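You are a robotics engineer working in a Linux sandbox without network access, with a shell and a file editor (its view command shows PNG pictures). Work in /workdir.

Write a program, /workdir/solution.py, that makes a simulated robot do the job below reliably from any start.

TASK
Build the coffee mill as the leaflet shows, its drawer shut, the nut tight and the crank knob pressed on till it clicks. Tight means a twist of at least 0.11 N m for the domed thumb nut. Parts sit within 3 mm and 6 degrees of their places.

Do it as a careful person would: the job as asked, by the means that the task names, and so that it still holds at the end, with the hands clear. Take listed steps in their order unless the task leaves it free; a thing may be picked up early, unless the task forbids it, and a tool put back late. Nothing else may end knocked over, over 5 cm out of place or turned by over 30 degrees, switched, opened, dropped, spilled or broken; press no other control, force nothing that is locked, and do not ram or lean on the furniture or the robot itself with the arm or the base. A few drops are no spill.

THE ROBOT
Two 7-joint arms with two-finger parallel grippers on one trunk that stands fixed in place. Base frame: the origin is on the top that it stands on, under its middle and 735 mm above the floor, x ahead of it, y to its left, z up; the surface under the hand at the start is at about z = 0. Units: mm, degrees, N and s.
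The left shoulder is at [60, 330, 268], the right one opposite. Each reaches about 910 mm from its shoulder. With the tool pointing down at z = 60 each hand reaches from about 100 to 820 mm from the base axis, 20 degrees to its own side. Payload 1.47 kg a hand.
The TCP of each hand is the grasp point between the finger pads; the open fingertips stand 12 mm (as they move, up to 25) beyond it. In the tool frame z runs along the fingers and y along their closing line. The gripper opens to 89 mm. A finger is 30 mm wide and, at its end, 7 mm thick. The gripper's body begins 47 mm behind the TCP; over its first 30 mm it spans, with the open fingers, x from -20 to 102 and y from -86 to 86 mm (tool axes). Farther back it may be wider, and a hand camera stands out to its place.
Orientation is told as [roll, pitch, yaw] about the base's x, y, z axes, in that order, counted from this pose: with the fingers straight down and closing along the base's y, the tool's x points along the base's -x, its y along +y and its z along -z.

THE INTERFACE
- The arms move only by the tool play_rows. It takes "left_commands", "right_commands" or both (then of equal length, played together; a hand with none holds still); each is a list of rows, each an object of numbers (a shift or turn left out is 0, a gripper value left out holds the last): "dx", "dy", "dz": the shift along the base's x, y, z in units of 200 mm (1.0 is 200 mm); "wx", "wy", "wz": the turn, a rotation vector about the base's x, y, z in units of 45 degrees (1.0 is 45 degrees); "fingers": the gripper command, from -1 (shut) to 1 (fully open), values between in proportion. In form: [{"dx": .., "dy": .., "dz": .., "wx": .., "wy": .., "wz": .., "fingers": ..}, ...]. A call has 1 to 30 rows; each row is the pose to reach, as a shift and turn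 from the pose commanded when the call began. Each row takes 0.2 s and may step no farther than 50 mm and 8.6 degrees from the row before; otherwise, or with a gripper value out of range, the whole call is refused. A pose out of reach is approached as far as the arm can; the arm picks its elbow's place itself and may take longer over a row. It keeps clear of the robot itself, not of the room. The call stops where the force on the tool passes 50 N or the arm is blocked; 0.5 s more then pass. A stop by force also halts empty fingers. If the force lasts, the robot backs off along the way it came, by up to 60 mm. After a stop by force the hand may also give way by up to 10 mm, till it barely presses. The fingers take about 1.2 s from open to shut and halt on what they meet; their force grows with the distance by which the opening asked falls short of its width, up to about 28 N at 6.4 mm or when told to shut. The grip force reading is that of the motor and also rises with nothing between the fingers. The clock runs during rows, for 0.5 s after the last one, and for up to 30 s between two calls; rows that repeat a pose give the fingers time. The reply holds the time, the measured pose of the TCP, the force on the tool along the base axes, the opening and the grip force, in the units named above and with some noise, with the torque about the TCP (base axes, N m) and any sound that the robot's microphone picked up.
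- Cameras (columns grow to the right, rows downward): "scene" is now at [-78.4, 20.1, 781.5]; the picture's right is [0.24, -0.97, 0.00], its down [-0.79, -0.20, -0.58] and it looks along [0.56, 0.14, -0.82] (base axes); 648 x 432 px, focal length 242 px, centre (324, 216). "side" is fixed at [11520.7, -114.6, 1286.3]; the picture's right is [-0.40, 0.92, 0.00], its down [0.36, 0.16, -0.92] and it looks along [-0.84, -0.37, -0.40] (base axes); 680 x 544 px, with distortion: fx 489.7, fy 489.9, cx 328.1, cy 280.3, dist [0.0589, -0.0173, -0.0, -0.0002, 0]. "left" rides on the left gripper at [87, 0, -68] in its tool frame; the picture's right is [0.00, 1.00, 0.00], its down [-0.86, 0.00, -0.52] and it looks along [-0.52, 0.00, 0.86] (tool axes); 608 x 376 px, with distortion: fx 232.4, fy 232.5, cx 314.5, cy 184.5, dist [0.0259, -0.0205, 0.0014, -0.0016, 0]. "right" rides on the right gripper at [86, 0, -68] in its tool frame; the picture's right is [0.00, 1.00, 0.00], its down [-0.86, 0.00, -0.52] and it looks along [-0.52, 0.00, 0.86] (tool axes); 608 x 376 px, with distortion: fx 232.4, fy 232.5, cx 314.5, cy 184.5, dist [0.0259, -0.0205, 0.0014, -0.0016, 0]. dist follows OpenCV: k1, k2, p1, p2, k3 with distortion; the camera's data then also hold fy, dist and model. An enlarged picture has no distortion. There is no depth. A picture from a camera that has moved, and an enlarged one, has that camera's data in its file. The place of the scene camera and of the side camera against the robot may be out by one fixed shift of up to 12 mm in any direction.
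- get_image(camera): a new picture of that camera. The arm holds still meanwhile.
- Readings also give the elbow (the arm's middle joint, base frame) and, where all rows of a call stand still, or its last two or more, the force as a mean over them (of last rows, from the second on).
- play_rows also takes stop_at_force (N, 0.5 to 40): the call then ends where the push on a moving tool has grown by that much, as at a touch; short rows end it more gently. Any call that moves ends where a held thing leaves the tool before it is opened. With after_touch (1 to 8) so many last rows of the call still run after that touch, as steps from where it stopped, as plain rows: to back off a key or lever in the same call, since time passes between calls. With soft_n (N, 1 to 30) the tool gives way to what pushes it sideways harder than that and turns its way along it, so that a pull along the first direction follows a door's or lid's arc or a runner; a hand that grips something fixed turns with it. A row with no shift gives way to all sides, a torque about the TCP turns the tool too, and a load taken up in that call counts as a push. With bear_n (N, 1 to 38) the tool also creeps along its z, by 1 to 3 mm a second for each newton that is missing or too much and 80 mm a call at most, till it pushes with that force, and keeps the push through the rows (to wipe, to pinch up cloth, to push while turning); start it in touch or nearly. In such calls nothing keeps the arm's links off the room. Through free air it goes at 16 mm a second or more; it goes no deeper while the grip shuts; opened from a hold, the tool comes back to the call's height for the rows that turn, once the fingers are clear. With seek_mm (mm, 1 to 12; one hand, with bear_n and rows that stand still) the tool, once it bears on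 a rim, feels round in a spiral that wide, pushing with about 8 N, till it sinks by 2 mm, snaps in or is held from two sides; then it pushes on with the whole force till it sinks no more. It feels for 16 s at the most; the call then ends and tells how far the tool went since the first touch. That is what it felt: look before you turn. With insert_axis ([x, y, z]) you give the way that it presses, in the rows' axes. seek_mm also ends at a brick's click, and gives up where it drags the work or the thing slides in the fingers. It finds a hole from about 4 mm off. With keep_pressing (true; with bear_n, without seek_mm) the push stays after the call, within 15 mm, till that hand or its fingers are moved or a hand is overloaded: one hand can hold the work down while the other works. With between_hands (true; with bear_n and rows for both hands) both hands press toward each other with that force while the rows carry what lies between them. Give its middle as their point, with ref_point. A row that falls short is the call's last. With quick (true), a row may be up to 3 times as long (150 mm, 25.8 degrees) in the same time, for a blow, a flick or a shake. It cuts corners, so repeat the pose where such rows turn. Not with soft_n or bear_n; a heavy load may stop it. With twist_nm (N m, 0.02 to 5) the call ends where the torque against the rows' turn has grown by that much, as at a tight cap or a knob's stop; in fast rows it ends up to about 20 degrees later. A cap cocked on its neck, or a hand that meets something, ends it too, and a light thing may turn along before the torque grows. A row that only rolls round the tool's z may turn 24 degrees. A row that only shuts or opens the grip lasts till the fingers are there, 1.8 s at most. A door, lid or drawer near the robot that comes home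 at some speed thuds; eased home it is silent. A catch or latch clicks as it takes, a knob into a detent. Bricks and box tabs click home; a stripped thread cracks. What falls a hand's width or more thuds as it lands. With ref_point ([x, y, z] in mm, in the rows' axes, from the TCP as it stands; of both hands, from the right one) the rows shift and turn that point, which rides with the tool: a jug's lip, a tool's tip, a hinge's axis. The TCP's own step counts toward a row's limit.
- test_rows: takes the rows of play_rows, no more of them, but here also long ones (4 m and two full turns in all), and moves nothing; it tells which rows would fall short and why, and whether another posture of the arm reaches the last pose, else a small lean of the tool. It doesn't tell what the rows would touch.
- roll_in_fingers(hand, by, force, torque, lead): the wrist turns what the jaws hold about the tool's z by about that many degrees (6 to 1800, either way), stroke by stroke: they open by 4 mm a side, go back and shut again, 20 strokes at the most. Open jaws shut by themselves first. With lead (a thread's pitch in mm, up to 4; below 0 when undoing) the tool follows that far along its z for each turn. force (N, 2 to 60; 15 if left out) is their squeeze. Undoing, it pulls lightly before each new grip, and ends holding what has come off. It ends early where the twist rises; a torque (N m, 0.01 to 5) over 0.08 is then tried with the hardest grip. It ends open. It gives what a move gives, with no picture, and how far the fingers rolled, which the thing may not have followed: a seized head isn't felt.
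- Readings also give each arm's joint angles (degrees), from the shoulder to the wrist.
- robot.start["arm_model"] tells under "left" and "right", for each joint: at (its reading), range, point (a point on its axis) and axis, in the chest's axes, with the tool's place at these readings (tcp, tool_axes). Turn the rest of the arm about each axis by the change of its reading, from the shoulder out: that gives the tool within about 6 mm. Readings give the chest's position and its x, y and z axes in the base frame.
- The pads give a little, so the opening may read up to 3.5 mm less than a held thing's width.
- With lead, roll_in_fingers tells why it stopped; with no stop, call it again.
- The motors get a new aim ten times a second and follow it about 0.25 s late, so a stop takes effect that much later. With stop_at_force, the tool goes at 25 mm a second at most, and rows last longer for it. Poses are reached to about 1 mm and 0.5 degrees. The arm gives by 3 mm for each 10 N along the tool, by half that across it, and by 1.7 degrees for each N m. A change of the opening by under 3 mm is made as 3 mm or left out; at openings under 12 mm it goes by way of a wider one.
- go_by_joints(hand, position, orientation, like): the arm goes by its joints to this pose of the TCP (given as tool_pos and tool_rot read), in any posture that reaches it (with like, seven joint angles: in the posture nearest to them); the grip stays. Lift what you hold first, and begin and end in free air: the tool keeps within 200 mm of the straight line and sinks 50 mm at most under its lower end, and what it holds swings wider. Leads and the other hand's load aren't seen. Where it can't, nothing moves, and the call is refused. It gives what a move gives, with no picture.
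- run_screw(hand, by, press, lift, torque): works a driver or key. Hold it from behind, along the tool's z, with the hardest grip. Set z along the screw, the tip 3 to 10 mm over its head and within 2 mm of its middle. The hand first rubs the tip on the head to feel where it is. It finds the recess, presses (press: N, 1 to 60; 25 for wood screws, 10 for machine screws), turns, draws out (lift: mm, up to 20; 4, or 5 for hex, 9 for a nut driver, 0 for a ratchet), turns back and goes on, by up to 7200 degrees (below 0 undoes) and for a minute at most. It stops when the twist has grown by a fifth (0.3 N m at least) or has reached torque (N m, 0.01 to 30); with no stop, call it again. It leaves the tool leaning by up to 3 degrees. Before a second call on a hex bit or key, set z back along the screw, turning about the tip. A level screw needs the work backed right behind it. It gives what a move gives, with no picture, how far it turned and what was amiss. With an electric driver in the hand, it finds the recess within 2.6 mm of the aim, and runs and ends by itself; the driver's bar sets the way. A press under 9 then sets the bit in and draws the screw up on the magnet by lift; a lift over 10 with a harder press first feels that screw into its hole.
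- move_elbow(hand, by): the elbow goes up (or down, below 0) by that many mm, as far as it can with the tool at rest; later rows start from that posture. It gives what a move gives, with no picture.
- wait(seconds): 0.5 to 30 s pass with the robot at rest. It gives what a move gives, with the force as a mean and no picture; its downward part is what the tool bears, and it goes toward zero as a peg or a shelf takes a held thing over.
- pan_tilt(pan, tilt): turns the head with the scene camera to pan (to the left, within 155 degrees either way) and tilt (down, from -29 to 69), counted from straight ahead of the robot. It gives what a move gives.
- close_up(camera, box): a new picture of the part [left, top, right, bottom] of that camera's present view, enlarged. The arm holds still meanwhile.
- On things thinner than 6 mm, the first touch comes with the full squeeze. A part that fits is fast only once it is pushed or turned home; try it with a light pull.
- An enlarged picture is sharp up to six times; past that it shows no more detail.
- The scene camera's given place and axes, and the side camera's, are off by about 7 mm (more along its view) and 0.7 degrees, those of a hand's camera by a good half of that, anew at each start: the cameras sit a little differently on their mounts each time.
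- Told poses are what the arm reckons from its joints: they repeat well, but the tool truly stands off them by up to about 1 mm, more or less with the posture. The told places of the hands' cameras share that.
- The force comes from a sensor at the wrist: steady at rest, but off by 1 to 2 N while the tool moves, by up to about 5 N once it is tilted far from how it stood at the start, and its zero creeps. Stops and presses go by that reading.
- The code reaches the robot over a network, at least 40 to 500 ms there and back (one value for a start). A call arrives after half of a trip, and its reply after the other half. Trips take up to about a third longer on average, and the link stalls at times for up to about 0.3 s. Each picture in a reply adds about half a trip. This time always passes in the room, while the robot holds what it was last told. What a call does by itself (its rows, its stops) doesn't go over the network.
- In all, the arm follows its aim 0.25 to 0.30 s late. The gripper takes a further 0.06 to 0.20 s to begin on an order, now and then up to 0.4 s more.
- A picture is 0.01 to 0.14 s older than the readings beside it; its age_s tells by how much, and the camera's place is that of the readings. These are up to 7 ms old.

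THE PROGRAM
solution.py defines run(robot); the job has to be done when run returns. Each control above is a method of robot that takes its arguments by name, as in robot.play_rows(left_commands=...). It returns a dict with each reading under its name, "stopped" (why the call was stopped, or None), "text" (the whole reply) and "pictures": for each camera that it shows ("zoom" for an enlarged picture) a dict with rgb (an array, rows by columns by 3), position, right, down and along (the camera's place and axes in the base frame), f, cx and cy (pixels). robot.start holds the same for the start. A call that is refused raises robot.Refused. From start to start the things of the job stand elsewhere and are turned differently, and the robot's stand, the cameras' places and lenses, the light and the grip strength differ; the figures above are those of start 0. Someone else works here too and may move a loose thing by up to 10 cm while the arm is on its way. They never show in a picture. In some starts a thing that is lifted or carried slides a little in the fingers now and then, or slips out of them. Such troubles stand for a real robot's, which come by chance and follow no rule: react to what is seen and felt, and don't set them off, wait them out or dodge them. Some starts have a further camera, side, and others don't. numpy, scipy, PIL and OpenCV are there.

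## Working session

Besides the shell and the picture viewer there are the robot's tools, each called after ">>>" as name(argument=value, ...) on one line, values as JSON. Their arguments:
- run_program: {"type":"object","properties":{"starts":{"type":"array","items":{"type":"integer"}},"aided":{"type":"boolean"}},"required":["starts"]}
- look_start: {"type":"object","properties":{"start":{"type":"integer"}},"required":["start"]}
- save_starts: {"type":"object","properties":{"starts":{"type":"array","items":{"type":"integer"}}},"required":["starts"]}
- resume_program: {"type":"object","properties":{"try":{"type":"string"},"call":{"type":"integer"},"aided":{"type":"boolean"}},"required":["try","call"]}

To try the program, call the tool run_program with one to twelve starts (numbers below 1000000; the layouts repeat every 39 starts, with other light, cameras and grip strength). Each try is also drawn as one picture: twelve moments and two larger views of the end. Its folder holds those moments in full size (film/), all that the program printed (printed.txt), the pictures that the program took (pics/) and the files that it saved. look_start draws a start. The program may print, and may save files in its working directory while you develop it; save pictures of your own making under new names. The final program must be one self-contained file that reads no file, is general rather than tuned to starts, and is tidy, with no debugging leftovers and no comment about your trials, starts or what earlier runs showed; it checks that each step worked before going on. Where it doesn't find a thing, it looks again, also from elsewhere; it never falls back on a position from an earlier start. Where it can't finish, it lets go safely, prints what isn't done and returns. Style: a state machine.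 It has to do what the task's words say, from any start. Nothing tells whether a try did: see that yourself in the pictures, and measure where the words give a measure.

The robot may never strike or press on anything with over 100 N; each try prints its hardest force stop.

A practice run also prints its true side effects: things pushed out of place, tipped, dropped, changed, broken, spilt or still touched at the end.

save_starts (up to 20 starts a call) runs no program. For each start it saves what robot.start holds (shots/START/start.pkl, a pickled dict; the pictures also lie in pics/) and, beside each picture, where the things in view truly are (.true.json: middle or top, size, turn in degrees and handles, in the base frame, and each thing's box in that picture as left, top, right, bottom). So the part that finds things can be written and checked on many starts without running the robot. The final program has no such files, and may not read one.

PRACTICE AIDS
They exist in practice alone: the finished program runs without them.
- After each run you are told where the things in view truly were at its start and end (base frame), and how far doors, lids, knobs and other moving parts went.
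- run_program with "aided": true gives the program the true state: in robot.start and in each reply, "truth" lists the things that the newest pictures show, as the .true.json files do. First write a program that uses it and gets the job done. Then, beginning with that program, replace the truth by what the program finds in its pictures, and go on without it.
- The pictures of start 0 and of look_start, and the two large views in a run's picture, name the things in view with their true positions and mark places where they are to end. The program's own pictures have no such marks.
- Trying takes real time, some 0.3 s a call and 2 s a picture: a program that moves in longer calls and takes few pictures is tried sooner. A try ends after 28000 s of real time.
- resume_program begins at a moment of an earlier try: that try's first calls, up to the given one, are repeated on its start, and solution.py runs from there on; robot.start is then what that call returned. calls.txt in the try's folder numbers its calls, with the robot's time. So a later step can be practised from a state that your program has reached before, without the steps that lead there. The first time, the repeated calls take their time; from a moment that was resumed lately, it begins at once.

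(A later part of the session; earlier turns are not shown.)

```bash
cd /workdir && cat src/h_look.py
```

```text
# ---------------------------------------------------------------- the hand camera

VIEW_HEIGHT, VIEW_SIZE = 420.0, 460.0
FLOORS = (BOARD_HEIGHT, 0.0, BOARD_HEIGHT + CASE_HEIGHT)
SEARCH_ORDER = ('hopper', 'lid', 'drawer', 'crank', 'setting ring', 'knob', 'ring burr', 'cone', 'nut')
LANDMARKS = {
    'case': np.array([(29 * x, 28 * y, CASE_HEIGHT + 1) for x, y, _ in square(2, 1) if 2 in (abs(x), abs(y))]),
    'spindle': grid((-4, 4), (-4, 4), (93, 100, 107)),
    'crank': grid((-4, 4), (-4, 4), (10, 17, 24)) + CRANK_ARM * X,
}


def middle_of(name, pose):
    return carry(pose, SHAPES[name].middle)


def ways_to_lie(name, attitudes):
    part = PARTS[name]
    most = max(24, 1.1 * part.shape.radius)
    counts = [int(most * (norm(attitude[:2, 2]) if part.is_round else 1)) + 1 for attitude in attitudes]
    return [spun(360 * i / count * Z) @ attitude for attitude, count in zip(attitudes, counts) for i in range(count)]


def nearby_turns(name, pose):
    """The pose, turned a little either way about the vertical, if that makes a difference."""
    part = PARTS[name]
    yaws = [0] if part.is_round and abs(pose[2, 2]) > 0.999 else np.arange(-4, 5) * min(5, 110 / part.shape.radius)
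    return [turned_about(pose, middle_of(name, pose), yaw * Z) for yaw in yaws]


def floor_under(name, pose):
    lowest = carry(pose, SHAPES[name].corners)[:, 2].min()
    return min(FLOORS, key=lambda floor: abs(floor - lowest))


def settled(name, pose):
    """The pose itself if the part lies in one of its attitudes; else the likest pose in which it does."""
    part = PARTS[name]
    turns, axes = np.array(ways_to_lie(name, part.attitudes)), slice(2 if part.is_round else 0, 3)
    turn = turns[norm((turns - pose)[:, :3, axes]).sum(1).argmin()]
    ups = [np.degrees(np.arccos(each[2, axes].clip(-1, 1))) for each in (turn, pose)]
    if norm(ups[0] - ups[1]) < 1:
        return pose
    return resting(part.shape, turn, middle_of(name, pose), floor_under(name, pose))


class Eye:
    """Finds and measures things with the camera on a hand."""

    def __init__(self, hand):
        self.hand, self.bench, self.mount = hand, hand.bench, CAMERA_IN_TOOL
        self.is_calibrated = False
        self.lens = hand.robot.start['pictures'][hand.side]

    def screens(self, but=()):
        hand = self.hand
        things = {**self.bench, **({hand.load: hand.pose @ hand.load_pose} if hand.load else {})}
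        return [(gripper_screen(hand.gap), hand.pose)] + [
            (SHAPES[name], pose) for name, pose in things.items() if name not in (*GROUND, *but)]

    def shoot(self, point, size, but=()):
        """An enlarged picture, `size` high, round the point. All known things but the named ones may hide others."""
        self.hand.rest()
        pose, limits = self.hand.pose @ self.mount, np.array(self.lens['rgb'].shape[1::-1])
        local = carry(inverse(pose), point)
        half = np.clip(self.lens['f'] * size / 2 / max(local[2], 1) / limits[1], 1 / 12, 1 / 2) * limits
        pixel = self.lens['f'] * local[:2] / max(local[2], 1) + (self.lens['cx'], self.lens['cy'])
        centre = np.clip(pixel, half, limits - half)
        box = np.r_[np.floor(centre - half), np.ceil(centre + half)].clip(0, np.tile(limits, 2))
        reply = self.hand.robot.close_up(camera=self.hand.side, box=box.astype(int).tolist())
        return Picture(reply['pictures']['zoom'], pose, self.screens(but))

    def calibrate(self):
        """Finds how the camera sits on the hand, from the fingertips in its picture; tells whether that was clear."""
        self.hand.grip(42)
        picture = self.shoot(carry(self.hand.pose, (finger_reach(42) - 10) * Z), 60)
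        picture.pose, picture.screens = CAMERA_IN_TOOL, []
        shifts = square(11, 1.2, 18) @ CAMERA_IN_TOOL[:3, :3].T
        tips = Shape(*fingertips(self.hand.gap))
        pose, agreement = seek(picture, tips, [np.eye(4)], shifts, (5, 5, 5, 0.4, 0.4, 0.4), CAMERA_IN_TOOL)
        if agreement > 0.6:
            self.mount, self.is_calibrated = inverse(pose) @ CAMERA_IN_TOOL, True
        return self.is_calibrated

    def board(self, point):
        """The board's pose, from the corner of its rim near this point, and its agreement."""
        poses = [self.bench['board'] @ spin for spin in over(Z, *range(-3, 4))]
        picture = self.overview(point, but=['rim'])
        return seek(picture, SHAPES['rim'], poses, square(60, 2), (5, 5, 0.1, 0.01, 0.01, 1))

    def sees_case(self):
        """Whether enough of the case's top is in view to measure it."""
        view = Picture(self.lens, self.hand.pose @ self.mount, self.screens(['case']))
        return view.shows(carry(self.bench['case'], LANDMARKS['case'])).mean() > 0.3

    def case(self, reach, turn):
        """The case's pose, sought this far and this many degrees from where it was, and its agreement."""
        pose = self.bench['case']
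        picture = self.shoot(carry(pose, CASE_HEIGHT * Z), 150 + 2 * reach, ['case'])
        poses = [pose @ spun(yaw * Z) for yaw in np.arange(-turn, turn + 1, 2)]
        pose, agreement = seek(picture, CASE_TOP, poses, square(reach, 1.2), (3, 3, 1.5, 0.05, 0.05, 3))
        return resting(SHAPES['case'], spun(heading(pose[:3, 0]) * Z), middle_of('case', pose), BOARD_HEIGHT), agreement

    def spindle(self, pose, reach):
        """The pose of the standing spindle, which leans a little and may be turned any way, and its agreement."""
        top = pose @ frame(SPINDLE_TIP - 12 * Z)
        picture = self.shoot(top[:3, 3], 36 + 2 * reach, ['spindle'])
        poses = [pose @ spun(yaw * Z) for yaw in range(0, 90, 15)]
        return seek(picture, SHAPES['spindle'], poses, square(reach, 0.5), (2, 2, 0.05, 1, 1, 10), top)

    def crank(self, pose, turn, may_sag):
        """The crank's pose on the spindle, sought this many degrees either way, and its agreement."""
        picture = self.shoot(carry(pose, (40, 0, 8)), 110 + turn, ['crank'])
        sags, tilt = (PARTS['crank'].seat.sags[::2], 1.5) if may_sag else ([np.eye(4)], 0.02)
        poses = [pose @ spun(yaw * Z) @ sag for yaw in np.arange(-turn, turn + 1, 1.5) for sag in sags]
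        return seek(picture, SHAPES['crank'], poses, square(7, 1), (3, 3, 0.05, tilt, tilt, 3), pose)

    def load(self):
        """The pose of the held part in the tool frame, and its agreement. It may droop, or have slid down."""
        hand, part = self.hand, PARTS[self.hand.load]
        pose, pads = hand.pose @ hand.load_pose, carry(hand.pose, (finger_reach(hand.gap) - 5) * Z)
        picture = self.shoot(middle_of(hand.load, pose) - 6 * Z, 2 * part.shape.radius + 26, [hand.load])
        across, ray = hand.pose[:3, 1], unit(pads - picture.pose[:3, 3])
        about = placed(hand.pose @ spun(np.degrees(np.arcsin(ray @ hand.pose[:3, 0])) * Y), pads)
        droops, found = (0, -4, 4, -9, 9, -15, 15), []
        for slides, turns, along, play, droop, doubt in (([0], [0], about[:3, 0], part.play, part.droop, 0),
                                                         ([0], droops, about[:3, 0], 2, 3, 0.12 - part.droop / 25),
                                                         (range(4, 40, 6), droops, Z, 2, 3, 0.12)):
            poses = [turned_about(shifted(pose, -slide * Z), pads, turn * across) for slide in slides for turn in turns]
            shifts = grid(play * np.linspace(-1.5, 1.5, 13), (-0.6, 0, 0.6)) @ [along, across]
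            spread = play, 0.5, 0.02, part.wobble, droop, part.wobble
            fitted, agreement = seek(picture, part.shape, poses, shifts, spread, about)
            found.append((inverse(hand.pose) @ fitted, agreement - doubt))
        return max(found, key=lambda entry: entry[1])

    def seated(self, name, home):
        """The pose of a part on its way into this home, and its agreement."""
        seat, shape = PARTS[name].seat, SHAPES[name]
        middle = middle_of(name, home @ frame(55 * seat.is_level * seat.back))
        picture = self.shoot(middle, 2 * shape.radius + 40, [name])
        across = square(2, 1)[:, [0, 2, 1] if seat.is_level else [0, 1, 2]]
        shifts = (across[:, None] + np.arange(-1, seat.entry + 3)[:, None] * seat.back).reshape(-1, 3)
        yaws = range(-12, 13, 2) if name == 'crank' else [0]
        poses = [home @ spun(yaw * Z) @ sag for yaw in yaws for sag in seat.sags]
        return seek(picture, shape, poses, shifts @ home[:3, :3].T, (1.5, 1.5, 1.5, 2, 2, 2))

    def loose(self, name, pose, reach):
        """The pose of a part that lies about there, and its agreement. It counts as flat unless it clearly leans."""
        part, flat = PARTS[name], settled(name, pose)
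        picture = self.shoot(middle_of(name, pose), 2 * (part.shape.radius + reach) + 6, [name])
        if part.is_mirror:
            return seek_mirror(picture, part.shape, flat, reach)
        found = [seek(picture, part.shape, nearby_turns(name, start), square(reach, 1), LYING)
                 for start in ([flat] if flat is pose else [flat, pose])]
        leaning = fit(part.shape, found[-1][0], picture, LEANING, reaches=(4, 3, 2, 1.5, 1, 0.6, 0.4))
        doubt = 0.1 if self.can_rest(name, leaning, 5) else 0.25
        return max(found[0], (leaning, picture.agreement(part.shape, leaning) - doubt), key=lambda entry: entry[1])

    def can_rest(self, name, pose, slack):
        """Whether the part, in this pose, is outside of all things, and either lies flat or leans on one."""
        points = carry(pose, np.vstack([SHAPES[name].corners, SHAPES[name].skin]))
        room = self.bench.room(points, 0.0, self.bench.keys() - {name, *GROUND})
        is_outside = min(room, self.bench.room(points, 0.0, GROUND)) > -slack
        return is_outside and (room < slack or settled(name, pose) is pose)

    def shortlist(self, name, found, count):
        """The first few of these matches in which the part can rest, and which lie apart from each other."""
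        chosen, mark = [], SHAPES[name].skin[0]
        for match, pose in found[:400]:
            is_new = all(norm(carry(pose, mark) - carry(other, mark)) > 12 for _, other in chosen)
            if len(chosen) < count and is_new and self.can_rest(name, pose, 10):
                chosen.append((match, pose))
        return chosen

    def overview(self, point, direction=-Z, but=()):
        self.hand.face(point, VIEW_HEIGHT, direction)
        return self.shoot(point, VIEW_SIZE, but)

    def candidates(self, picture, name, attitudes, board_only=False):
        """Where the part may lie in this picture, the likeliest first."""
        part, board, found = PARTS[name], self.bench['board'], []
        spots = grid(np.arange(-600, 600, 3), np.arange(-500, 400, 3), [0])
        on_board = box_distance(spots[:, :2], BOARD_HALF) < 10
        case_top = carry(self.bench['case'], square(57, 3) + CASE_HEIGHT * Z)
        areas = carry(board, spots[on_board]), carry(board, spots[~on_board]), case_top
        for places, floor in zip(areas, FLOORS[:1] if board_only else FLOORS):
            places = places[picture.contains(picture.project(places)), :2]
            if len(places):
                found += self.shortlist(name, search(picture, part, ways_to_lie(name, attitudes), places, floor), 3)
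        return sorted(found, key=lambda entry: -entry[0])

    def survey(self, pictures):
        """Enters the parts that the pictures show, the plain ones first. Gives the likeliest place of each."""
        places = {}
        for least, names in ((0.56, SEARCH_ORDER[:-1]), (0.47, SEARCH_ORDER)):
            for name in (name for name in names if name not in self.bench):
                score, pose = self.best_in(pictures, name)
                places[name] = middle_of(name, pose)
                if score > least:
                    self.bench[name] = pose
                    for picture in pictures:
                        picture.screens.append((SHAPES[name], pose))
        return places

    def best_in(self, pictures, name):
        """The score and the pose of the best match for a part that lies as usual."""
        part, scored = PARTS[name], [(0.0, self.bench['case'])]
        found = [(match, pose, picture) for picture in pictures
                 for match, pose in self.candidates(picture, name, part.attitudes[:1], True)]
        for match, pose, picture in sorted(found, key=lambda entry: -entry[0])[:4]:
            pose = pose if part.is_mirror else fit(part.shape, pose, picture, LYING, reaches=(2, 1.5, 1))
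            scored.append((match * (picture.agreement(part.shape, pose) + 0.3 * part.is_mirror), pose))
        return max(scored, key=lambda entry: entry[0])

    def likeliest(self, name, candidates):
        """The candidate that explains most edges and lies free of other things, and its agreement."""
        shape, best, most = SHAPES[name], (None, 0.0), 0.0
        for pose, agreement in (self.loose(name, pose, 5) for match, pose in candidates if match > 0.4):
            _, runs = shape.outline(carry(inverse(pose) @ self.hand.pose, self.mount[:3, 3]))
            evidence = (agreement - 0.4) * norm(runs).sum()
            if evidence > most and self.bench.room(carry(pose, shape.skin), 0.0) > -7:
                best, most = (pose, agreement), evidence
        return best

    def find(self, name, point, direction, may_lean):
        """Looks round the point for a part in any attitude, then from close by. Gives its pose and agreement."""
        part, picture = PARTS[name], self.overview(point, direction)
        found = self.candidates(picture, name, part.attitudes[:1] if part.is_mirror else part.attitudes)[:4]
        if may_lean and not part.is_mirror:
            found += self.candidates(picture, name, part.leanings[1::2], True)
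        pose, agreement = self.likeliest(name, found)
        if agreement < 0.5:
            return None, 0.0
        middle, floor = middle_of(name, pose), floor_under(name, pose)
        if from_vertical(-direction) < 20:
            direction = unit((middle - self.hand.chain.shoulder) * (1, 1, 0)) - 2 * Z
        self.hand.face(middle, 170 + part.shape.radius, direction)
        picture, places = self.shoot(middle, 2 * part.shape.radius + 50), (middle + square(16, 2))[:, :2]
        groups = [([attitude], 1) for attitude in part.attitudes] + may_lean * [(part.leanings, 3)]
        found = [entry for group, count in groups for entry in self.shortlist(
            name, search(picture, part, ways_to_lie(name, group), places, floor, by_tone=False), count)]
        return self.likeliest(name, found)

    def share_in_view(self, tools, name):
        """How much of a guide the camera sees past the hand and its load, from each tool pose."""
        hand, marks = self.hand, carry(self.bench[name], LANDMARKS[name])
        screens = (gripper_screen(hand.gap), np.eye(4)), (SHAPES[hand.load], hand.load_pose)
        view = Picture(self.lens, self.mount, screens)
        return view.shows(carry(inverse(tools), marks).reshape(-1, 3)).reshape(len(tools), -1).mean(1)
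```

```bash
cd /workdir && cat src/i_job.py
```

```text
# ---------------------------------------------------------------- the job

class State(Enum):
    FIND_BOARD = auto()
    FIND_CASE = auto()
    SURVEY = auto()
    CHOOSE = auto()
    LOCATE = auto()
    PLAN = auto()
    PICK = auto()
    SET_ASIDE = auto()
    ALIGN = auto()
    INSERT = auto()
    CHECK = auto()
    SHUT = auto()
    TIGHTEN = auto()
    CLICK = auto()
    AIM = auto()
    RECOVER = auto()
    FINISH = auto()


STEPS = {'put in the drawer': 'drawer', 'shut the drawer': State.SHUT, 'set in the spindle': 'spindle',
         'put on the cone burr': 'cone', 'put on the ring burr': 'ring burr', 'put on the hopper': 'hopper',
         'put on the lid': 'lid', 'put on the setting ring': 'setting ring', 'put on the crank': 'crank',
         'put on the nut': 'nut', 'tighten the nut': State.TIGHTEN, 'put on the knob': 'knob',
         'click the knob home': State.CLICK, 'see that the drawer is still shut': State.SHUT,
         'turn the crank as the leaflet shows': State.AIM}
MOST_ATTEMPTS = 10
STATIONS = [(x, -120, 0) for x in (-255, 0, 255)]
FAR_STATIONS = [(-330, 60, 0), (330, 60, 0), (-130, -300, 0), (130, -300, 0), (-400, -260, 0), (400, -260, 0)]
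SLANTS = [(0, 0.8, -1), (0.8, 0.3, -1), (-0.8, 0.3, -1)]
PECKS = [(0, 0), (1, 0), (-1, 0), (0, 0.9), (0, -0.9), (2, 0), (-2, 0), (1.2, 1.1), (-1.2, -1.1), (1.2, -1.1),
         (-1.2, 1.1), (3.2, 0), (-3.2, 0), (0, 1.9), (0, -1.9), (2.5, 1.2), (2.5, -1.2)]
TWIST = 0.17
THREAD_DEPTH = 6.0
CLICKED_HEIGHT = 43.7
SPINDLE_PLAY = 0.8


class Job:
    """The state machine. Each state has a method of its name, which returns the next state."""

    def __init__(self, robot):
        self.robot, self.bench = robot, Bench(table=np.eye(4))
        self.hands = [Hand(robot, side, self.bench) for side in ('left', 'right')]
        self.hand, self.builder, self.helper = self.hands[0], *self.hands
        self.task = self.part = self.trouble = None
        self.todo, self.tries, self.is_surveyed = list(STEPS), Counter(), False
        self.built, self.last_seen, self.exits = {}, {}, {}
        self.eyes = {hand: Eye(hand) for hand in self.hands}
        self.planners = {hand: Planner(hand, self.built) for hand in self.hands}

    def run(self, state=State.FIND_BOARD):
        while state:
            try:
                state = getattr(self, state.name.lower())()
            except Trouble as trouble:
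                self.trouble = trouble
                print(f'{state.name}: {trouble}')
                state = None if state is State.FINISH else self.again(State.RECOVER)
        print('Not done: ' + '; '.join(self.todo) if self.todo else 'The coffee mill is built.')

    @property
    def attempts(self):
        """How often the present step has been begun anew."""
        return self.tries[self.todo[0]]

    @property
    def eye(self):
        return self.eyes[self.hand]

    def use(self, hand):
        """Makes this the working hand, and takes the other one out of its way."""
        if hand is not self.hand:
            self.hand.park()
            self.hand = hand
            if not self.eye.is_calibrated:
                self.eye.calibrate()

    def again(self, state):
        """Counts one more attempt at the present step; gives the state, or FINISH after too many."""
        self.tries[self.todo[0]] += 1
        return state if self.attempts <= MOST_ATTEMPTS else State.FINISH

    # ------------------------------------------------------------ what is known

    def place_case(self, pose):
        self.bench.update({name: pose @ on_case for name, on_case in self.built.items()}, case=pose)

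    def fix(self, name, pose):
        """Notes a part as built in."""
        self.bench[name], self.built[name] = pose, inverse(self.bench['case']) @ pose

    def forget(self, name):
        if name in self.bench:
            self.last_seen[name] = middle_of(name, self.bench.pop(name))
        self.built.pop(name, None)

    def home(self, name):
        """Where the part belongs. The crank goes on pointing at the robot, where the other hand can hold it."""
        pose = self.bench['case'] @ PARTS[name].seat.pose
        if name == 'crank':
            return placed(spun(180 * Z), pose[:3, 3])
        if name == 'knob':
            return self.bench['crank'] @ inverse(PARTS['crank'].seat.pose) @ PARTS[name].seat.pose
        return pose

    def least_agreement(self):
        """What a measurement of the part has to reach to be trusted; the more attempts have failed, the less."""
        return max(PARTS[self.part].clarity - 0.1 * (self.attempts // 3), 0.45)

    def see_case(self):
        """Measures the case from where the hand is, if it shows from there."""
        if self.eye.sees_case():
            pose, agreement = self.eye.case(8, 4)
            if agreement < 0.5:
                raise CaseMoved('the case is not where it was')
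            self.place_case(pose)

    def see_spindle(self):
        pose, agreement = self.eye.spindle(self.home('spindle'), 6.5)
        if agreement < 0.4:
            raise Trouble('the spindle is not seen in the case')
        self.fix('spindle', pose)

    def level_crank(self):
        return placed(spun(heading(self.bench['crank'][:3, 0]) * Z), self.home('crank')[:3, 3])

    def see_crank(self):
        """Measures the crank on the spindle, and moves what rides on it along."""
        for turn in (9, 180):
            pose, agreement = self.eye.crank(self.level_crank(), turn, 'tighten the nut' in self.todo)
            if agreement > 0.5:
                self.turn_crank(pose)
                return
        raise Trouble('the crank is not seen on the spindle')

    def turn_crank(self, pose):
        change = pose @ inverse(self.bench['crank'])
        for name in self.built.keys() & {'crank', 'nut', 'knob'}:
            self.fix(name, change @ self.bench[name])

    def view_mill(self, point, distance, direction):
        """Looks at this point of the case's frame, along this direction of it."""
        case = self.bench['case']
        self.hand.face(carry(case, point), distance, case[:3, :3] @ direction)
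        self.see_case()

    def view_crank(self):
        self.view_mill(SPINDLE_TIP + 70 * Z, 240, (0.3 * np.sin(self.attempts), 0.2, -1))
        self.see_crank()

    def see_seated(self, name, sunk=0.0):
        """Looks at a part on the mill, from up to three sides. Gives how far it stands out of its home, or None."""
        seat = PARTS[name].seat
        middle = carry(inverse(self.bench['case']), middle_of(name, self.home(name)))
        for x, y in ((0, 1), (0.8, 0.6), (-0.8, 0.6)):
            self.view_mill(middle + 50 * seat.is_level * seat.back, 230, (x, y, -1.2 if seat.is_level else -0.55))
            home = shifted(self.home(name), -sunk * Z)
            pose, agreement = self.eye.seated(name, home)
            if agreement > 0.62:
                self.fix(name, pose)
                return carry(inverse(home), pose[:3, 3]) @ seat.back
        return None

    # ------------------------------------------------------------ moves in tight places

    def reach_in(self, hand, pose, gap, slack=2.0):
        """Goes from the stand-off to the pose, with the fingers open and ready to stop at a touch."""
        self.exits[hand] = pose @ frame(-STAND_OFF * Z)
        hand.move(self.exits[hand], gap=gap)
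        if hand.feel(pose, 5, 5) and norm(hand.pose[:3, 3] - pose[:3, 3]) > slack:
            raise Trouble('the fingers met something on their way in')

    def let_go(self, hand, gap):
        hand.load = None
        hand.grip(gap)
        self.exits[hand] = hand.goal @ frame(-STAND_OFF * Z)
        self.back_out(hand)

    def back_out(self, hand):
        if hand in self.exits:
            hand.move(self.exits.pop(hand), step=25)

    def from_above(self, point, gap, names, turn=0.0):
        """The best upright tool pose with the fingertips at this point, that can also roll on by `turn`."""
        poses = np.array([placed(pointing_down(yaw), point + finger_reach(gap) * Z) for yaw in range(0, 360, 10)])
        joints, _ = self.hand.chain.upright(poses)
        return self.hand.choose(poses, gap + 14, names, np.abs(joints[:, 6] - turn / 2) / 10)

    # ------------------------------------------------------------ states that look

    def find_board(self):
        for hand in self.hands:
            hand.park()
        for pan, tilt in ((0, 53), (20, 48), (-20, 48), (0, 62), (0, 40)):
            self.robot.pan_tilt(pan=pan, tilt=tilt)
            data = self.robot.get_image(camera='scene')['pictures']['scene']
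            pose = np.eye(4)
            pose[:3] = np.column_stack([data[key] for key in ('right', 'down', 'along', 'position')])
            board, match = find_board(Picture(data, pose))
            if match > 0.3:
                self.bench.update({name: board @ on_board for name, on_board in ON_BOARD.items()})
                self.builder, self.helper = self.hands[::1 if self.bench['case'][1, 3] > 0 else -1]
                self.hand = self.builder
                return State.FIND_CASE
        raise Trouble('the board is not in view')

    def find_case(self):
        for direction in ((0, 0.3, -1), (0.5, 0.3, -1), (-0.5, 0.3, -1)):
            case = self.bench['case']
            self.hand.face(carry(case, CASE_HEIGHT * Z), 330, case[:3, :3] @ direction)
            if not self.eye.is_calibrated and not self.eye.calibrate():
                continue
            for reach, turn in ((30, 6), (120, 44)):
                pose, agreement = self.eye.case(reach, turn)
                if agreement > 0.55:
                    self.place_case(pose)
                    return State.CHOOSE if self.is_surveyed else State.SURVEY
        raise CaseMoved('the case was not found')

    def survey(self):
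        """Measures the board from close by, and finds the loose parts."""
        for point in carry(self.bench['board'], STATIONS[::2]):
            board, agreement = self.eye.board(point)
            if agreement > 0.65:
                self.bench.update({name: board @ on_board for name, on_board in ON_BOARD.items() if name != 'case'})
                break
        else:
            raise Trouble('the rim of the board is not seen')
        self.last_seen = self.eye.survey([self.eye.overview(point) for point in carry(self.bench['board'], STATIONS)])
        self.is_surveyed = True
        return State.CHOOSE

    def locate(self):
        """Looks for one part, in any attitude: first where it was last seen, then everywhere."""
        name, board, is_thorough = self.part, self.bench['board'], self.attempts > 2
        self.use(self.builder)
        self.forget(name)
        near = self.last_seen.pop(name, self.bench['case'][:3, 3]) * (1, 1, 0)
        usual, far = ([(at, -Z, is_thorough) for at in sorted(carry(board, group), key=lambda at: norm(at - near))]
                      for group in (STATIONS, FAR_STATIONS))
        slanted = [(near, board[:3, :3] @ direction, True) for direction in SLANTS]
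        best, most = None, 0.55
        for look in [(near, -Z, False)] * (not is_thorough) + [(near, -Z, True)] + usual + slanted + far:
            with suppress(Trouble):
                pose, agreement = self.eye.find(name, *look)
                if agreement > most:
                    best, most = pose, agreement
            if most > (PARTS[name].clarity + 0.74) / 2:
                break
        if best is None:
            self.tries[self.todo[0]] += 2
            raise Trouble(f'the {name} was not found')
        self.bench[name] = best
        return State.PLAN

    # ------------------------------------------------------------ states that move a part

    def choose(self):
        self.use(self.builder)
        if not self.todo:
            return State.FINISH
        step = STEPS[self.todo[0]]
        return step if isinstance(step, State) else State.PLAN

    def step_done(self):
        print('Done:', self.todo.pop(0))
        return State.CHOOSE

    def plan(self):
        """Takes the next part to the mill if it can; else it first moves that part, or one that is in the way.
        What lies beyond the builder's reach is fetched by the helper."""
        self.part = name = STEPS[self.todo[0]]
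        if name in self.built:
            return State.CHECK
        for self.part in (name, *self.last_seen):
            if self.part not in self.bench:
                return State.LOCATE
        planner, fetcher, tried = self.planners[self.builder], self.planners[self.helper], {name}
        self.task = planner.to_mill(name, self.home(name)) or planner.aside(name) or fetcher.aside(name)
        while self.task and set(self.task.blockers) - tried:
            blocker = next(other for other in self.task.blockers if other not in tried)
            tried.add(blocker)
            self.task = planner.aside(blocker) or self.task
        if not self.task:
            self.forget(name)
            raise Trouble(f'no grasp was found for the {name}')
        self.part = self.task.name
        self.use(self.task.hand)
        return State.PICK

    def pick(self):
        hand, task, name = self.hand, self.task, self.part
        planned = self.bench[name] @ task.grasp
        hand.grip(task.opening)
        hand.travel(planned @ frame(-STAND_OFF * Z))
        pose, agreement = self.eye.loose(name, self.bench[name], 8)
        if agreement < self.least_agreement():
            self.forget(name)
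            raise Trouble(f'the {name} is not as it was seen')
        if PARTS[name].is_round:
            pose = pose @ spun(turn_between(pose, self.bench[name]) @ pose[:3, 2] * Z)
        self.bench[name], grasp = pose, pose @ task.grasp
        if norm(grasp[:3, 3] - planned[:3, 3]) > 10 or norm(turn_between(planned, grasp)) > 8:
            raise Trouble(f'the {name} lies otherwise than it seemed')
        self.forget(name)
        self.planners[hand].failed.append(grasp)
        self.reach_in(hand, grasp, task.opening)
        hand.settle(grasp, 1.0)
        hand.grip(0)
        if not max(0.45 * task.width, task.width - (5 if task.is_final else 15)) < hand.gap < task.width + 3:
            raise Trouble(f'the fingers closed to {hand.gap} mm on the {name}')
        self.planners[hand].failed.pop()
        hand.load, hand.load_pose, hand.load_gap = name, inverse(grasp) @ pose, hand.gap
        self.exits[hand] = hand.lifted(grasp)
        if hand.feel(self.exits[hand], 5, 5):
            hand.feel(grasp, 5)
            self.let_go(hand, task.opening)
            raise Trouble(f'the {name} is caught on something')
        del self.exits[hand]
        return State.ALIGN if task.is_final else State.SET_ASIDE

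    def see_load(self):
        pose, agreement = self.eye.load()
        if agreement < self.least_agreement() - 0.1:
            raise Trouble(f'the {self.part} is not seen well in the fingers')
        self.hand.load_pose = pose

    def set_aside(self, height=45):
        hand, place = self.hand, self.task.place
        tool = shifted(place @ inverse(hand.load_pose), height * Z)
        hand.travel(tool)
        self.exits[hand] = tool
        hand.feel(shifted(tool, -(height + 6) * Z), 3, 2.5)
        self.bench[hand.load] = place
        self.let_go(hand, self.task.opening)
        return State.LOCATE

    def tool_for(self, height):
        """The tool pose that has the held part this far before its home, in line with its guide."""
        name, seat, home = self.part, PARTS[self.part].seat, self.home(self.part)
        pose = placed(self.task.place, home[:3, 3]) if PARTS[name].is_round else home
        if seat.guide == 'spindle':
            off_axis = (carry(self.bench['spindle'], SPINDLE_TIP - 5 * Z) - home[:3, 3]) * (1, 1, 0)
            share = np.interp(height, (self.task.lift + 8, seat.entry - 18), (0, 1)) if seat.centred else 1
            pose = shifted(pose, share * off_axis)
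        if seat.guide == 'crank':
            pose = shifted(pose, (carry(self.bench['crank'], PIN_TIP) - home[:3, 3]) * (1, 1, 0))
        if name == 'crank':
            pose = pose @ spun(wrapped(heading(self.bench['spindle'][:3, 0]), 90) * Z)
        return shifted(pose, height * self.way_out()) @ inverse(self.hand.load_pose)

    def way_out(self):
        return self.bench['case'][:3, :3] @ PARTS[self.part].seat.back

    def height_left(self):
        return (self.hand.pose - self.tool_for(0))[:3, 3] @ self.way_out()

    def align(self):
        """Measures the held part and its guide from where the camera sees both; brings the part before the guide."""
        hand, seat = self.hand, PARTS[self.part].seat
        hover = self.tool_for(seat.arrive)
        eye = (hover @ self.eye.mount)[:3, 3]
        forward = unit((hover[:3, 3] - eye) * (1, 1, 0))
        axes = forward, np.cross(forward, Z), Z
        shifts = grid(np.arange(-160, 121, 20), np.arange(-120, 121, 40), (0, 30, 70, 120)) @ axes
        poses = np.array([shifted(hover, shift) for shift in shifts])
        slant = from_vertical(eye + shifts - carry(self.bench[seat.guide], LANDMARKS[seat.guide]).mean(0))
        costs = 150 * (1 - self.eye.share_in_view(poses, seat.guide)) + 0.5 * slant + 0.1 * norm(shifts)
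        costs += hand.toll(*hand.chain.upright(poses))
        hand.travel(*poses[np.argsort(costs)[:4]])
        self.see_load()
        self.see_case()
        if seat.guide == 'spindle':
            self.see_spindle()
        if seat.guide == 'crank':
            self.see_crank()
        hand.travel(self.tool_for(seat.arrive))
        return State.INSERT

    def insert(self):
        """Feels the part into its home; where it catches, it draws back a little and tries to the side."""
        hand, seat, lift, out = self.hand, PARTS[self.part].seat, self.task.lift, self.way_out()
        self.exits[hand] = self.tool_for(seat.arrive)
        across = hand.goal[:3, 1] - (hand.goal[:3, 1] @ out) * out
        sides = np.array([np.cross(unit(across), out), unit(across)])
        sides[0] *= np.sign(sides[0, 2]) if seat.is_level else 1
        if hand.feel(self.tool_for(seat.entry + 5), 5, 5):
            raise Trouble(f'the {self.part} met something above its place')
        centre, caught_at, pecks = np.zeros(3), seat.entry + 2, list(PECKS)
        enough = lift + 2 if lift else seat.past
        while pecks:
            offset = centre + pecks.pop(0) @ sides
            start, end = caught_at + 3, lift if lift else -4
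            heights = np.linspace(start, end, int((start - end) / 2) + 1)
            way = [shifted(self.tool_for(height), offset) for height in heights]
            hand.settle(way[0], 0.6 if start < seat.entry else 1.4)
            touched = hand.play(way[1:], stop_at_force=4)
            if touched and seat.is_level and enough < self.height_left() < caught_at - 1.5:
                touched = hand.feel(way[-1], 4, 2)
            height = self.height_left()
            if not touched or height < min(enough, caught_at - 1.5):
                break
            hand.move(shifted(hand.goal, 3 * out))
            if height < caught_at - 4:
                centre, pecks = offset, PECKS[1:]
            caught_at = height
        else:
            raise Trouble(f'the {self.part} caught {caught_at:.0f} mm before its place')
        home = shifted(hand.goal @ hand.load_pose, -height * out)
        if self.part == 'crank':
            turn = wrapped(180 - heading(home[:3, 0])) * Z
            hand.move(*(turned_about(hand.goal, home[:3, 3], share * turn) for share in np.linspace(0, 1, 9)[1:]))
            home = turned_about(home, home[:3, 3], turn)
        self.fix(self.part, shifted(home, height * out) if seat.is_level else home)
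        self.let_go(hand, self.task.opening)
        return State.CHECK

    def check(self):
        """Sees whether the part sits in its place; if not, it is a loose part again."""
        name, seat = self.part, PARTS[self.part].seat
        allowed = seat.let_go[1] + 8 if seat.is_level else 12 if name == 'knob' else 3.5
        stands_out = self.see_seated(name)
        if stands_out is None:
            self.forget(name)
            raise Trouble(f'the {name} is not seen on the mill')
        if stands_out > allowed:
            del self.built[name]
            raise Trouble(f'the {name} has not gone home')
        return self.step_done()

    # ------------------------------------------------------------ states that fasten

    def shut(self):
        """Pushes the drawer by its knob till a picture shows it home. The closed hand leans outward, and rises with
        the sagging front."""
        hand, stands_out = self.hand, self.see_seated('drawer')
        if stands_out is None:
            raise Trouble('the drawer is not seen in the case')
        if stands_out < 2.3:
            return self.step_done()
        home = self.home('drawer')
        out = -home[:3, 1]
        tips = placed(pointing_down(heading(out) + 180, 18), carry(home, DRAWER_KNOB - 10 * Z))
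        end = tips @ frame((15, 0, -finger_reach(0)))
        sag = carry(home, DRAWER_KNOB)[2] - carry(self.bench['drawer'], DRAWER_KNOB)[2]
        start = shifted(end, (stands_out + 10) * out - 1.5 * np.clip(sag, 0, 9) * Z)
        hand.grip(0)
        hand.travel(start @ frame(-STAND_OFF * Z))
        self.reach_in(hand, start, 0)
        way = [shifted(end, max(left, min(stands_out, 12)) * out) for left in (stands_out - 20, 0)]
        if not hand.move(*way, step=4, stop_at_force=4):
            hand.feel(shifted(end, -3 * out), 3, 1.5)
        self.fix('drawer', home)
        hand.move(shifted(hand.goal, 12 * out))
        self.let_go(hand, 40)
        return self.again(State.SHUT)

    def over_nut(self, turn=0.0):
        """Brings the open fingers round the nut."""
        rest = self.bench.keys() - {'nut'}
        pose = self.from_above(self.bench['nut'][:3, 3] + 4 * Z, 22, rest, turn)
        self.hand.grip(40)
        self.hand.travel(pose @ frame(-STAND_OFF * Z))
        return pose

    def tighten(self):
        """One hand holds the crank's end as a loose fork, the other rolls the nut down."""
        hand, helper = self.hand, self.helper
        self.view_crank()
        hand.park()
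        crank = self.bench['crank']
        end = carry(crank, (CRANK_ARM + 2, 0, 0))
        forks = np.array([placed(pointing_down(heading(crank[:3, 0]) + 180 + yaw, tilt), end) @ frame(-8 * Z)
                          for yaw in range(-30, 31, 10) for tilt in (52, 62, 72)])
        fork = helper.choose(forks, 50, None, norm(turn_between(forks[10], forks)) / 6)
        helper.grip(50)
        helper.travel(fork @ frame(-STAND_OFF * Z))
        self.reach_in(helper, fork, 50)
        helper.grip(23)
        self.bench['other hand'] = helper.pose
        self.reach_in(hand, self.over_nut(), 40)
        for _ in range(6):
            hand.roll(1800, force=15, torque=TWIST, lead=1)
            if 'rose to the torque' in hand.text:
                break
        else:
            raise Trouble('the nut does not get tight')
        self.fix('crank', self.level_crank())
        self.fix('nut', shifted(self.home('nut'), -THREAD_DEPTH * Z))
        self.release_crank()
        stands_out = self.see_seated('nut', THREAD_DEPTH)
        if stands_out is None or stands_out > THREAD_DEPTH / 2:
            raise Trouble('the nut is not seen down on the crank')
        return self.step_done()

    def release_crank(self):
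        self.hand.grip(40)
        self.back_out(self.hand)
        self.hand.park()
        self.bench.pop('other hand', None)
        self.let_go(self.helper, 50)
        self.helper.park()

    def click(self):
        """Squeezes the knob and the crank's end together, so that the loose case takes no force."""
        hand = self.hand
        self.view_crank()
        middle = carry(self.bench['crank'], PIN_TIP) * (1, 1, 0) + (self.home('crank')[2, 3] + CLICKED_HEIGHT / 2) * Z
        poses = np.array([placed(pointing_down(yaw, 90) @ spun(side * Z), middle) @ frame(-8 * Z)
                          for yaw in range(0, 360, 10) for side in (-90, 90)])
        pose = hand.choose(poses, 80)
        hand.grip(80)
        hand.travel(pose @ frame(-STAND_OFF * Z))
        self.reach_in(hand, pose, 80)
        hand.grip(50)
        hand.grip(0)
        clicked = 'snap' in hand.text or 'click' in hand.text or abs(hand.gap - CLICKED_HEIGHT) < 0.5
        is_missing = hand.gap < CLICKED_HEIGHT - 5
        self.let_go(hand, 80)
        if is_missing:
            self.forget('knob')
            self.todo.insert(0, 'put on the knob')
            raise Trouble('the knob is not on its pin')
        if not clicked:
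            raise Trouble('the knob did not click')
        return self.step_done()

    def aim(self):
        """Takes the tight nut, turns the crank till it points along the case's x, and sets the spindle upright."""
        hand = self.hand
        self.view_crank()
        case, crank = self.bench['case'], self.bench['crank']
        turn = wrapped(heading(case[:3, 0]) - heading(crank[:3, 0]) + 90) - 90
        lean = (crank - case)[:3, 3] * (1, 1, 0)
        if max(abs(turn), norm(lean)) < 1.1 + 0.3 * self.attempts:
            return self.step_done()
        nut = self.over_nut(turn)
        self.reach_in(hand, nut, 40)
        hand.grip(0)
        hand.move(*(turned_about(nut, nut[:3, 3], share * turn * Z) for share in (1 / 3, 2 / 3, 1)))
        hand.settle(shifted(hand.goal, -lean - SPINDLE_PLAY * case[:3, 0]), 0.6)
        self.turn_crank(shifted(turned_about(crank, nut[:3, 3], turn * Z), -lean))
        self.let_go(hand, 40)
        return self.again(State.AIM)

    # ------------------------------------------------------------ states that clear up

    def free_hands(self):
        if self.helper in self.exits and self.hand is self.builder:
            self.release_crank()
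        if self.hand in self.exits and not self.hand.load:
            self.hand.grip(min(self.hand.gap + 10, FULL_GAP))
        self.back_out(self.hand)

    def recover(self):
        """Gets the hands free, and goes on from what is known."""
        hand = self.hand
        if 'case' not in self.bench:
            return State.FIND_BOARD
        if isinstance(self.trouble, Slipped):
            self.last_seen[hand.load], hand.load = hand.pose[:3, 3], None
            hand.grip(self.task.opening)
            self.back_out(hand)
            near_home = norm((self.last_seen[self.part] - self.home(self.part)[:3, 3])[:2]) < 50
            return State.CHECK if self.task.is_final and near_home else State.LOCATE
        self.free_hands()
        if hand.load:
            self.task.setbacks += 1
            if self.task.is_final and self.task.setbacks < 3 and not isinstance(self.trouble, (CaseMoved, Twisted)):
                return State.ALIGN
            self.put_down()
        return State.FIND_CASE if isinstance(self.trouble, CaseMoved) or not self.is_surveyed else State.CHOOSE

    def put_down(self):
        """Sets the held part on a free spot, with the hand tilted as it was when it took it."""
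        hand, task = self.hand, self.task
        turn = placed(task.origin @ task.grasp @ hand.load_pose, (0, 0, 0))
        spots = self.planners[hand].free_spots(hand.load)
        spot = spots[task.setbacks % len(spots)]
        places = np.array([resting(SHAPES[hand.load], spin @ turn, spot, BOARD_HEIGHT) for spin in SPINS])
        tool = hand.choose(places @ inverse(hand.load_pose), task.opening, self.bench.keys() - set(GROUND))
        task.place = tool @ hand.load_pose
        self.set_aside(100)
        self.forget(task.name)

    def finish(self):
        """Puts down what is still held and takes the hands away."""
        self.free_hands()
        if self.hand.load:
            self.put_down()
        self.hand.park()


def run(robot):
    Job(robot).run()
```

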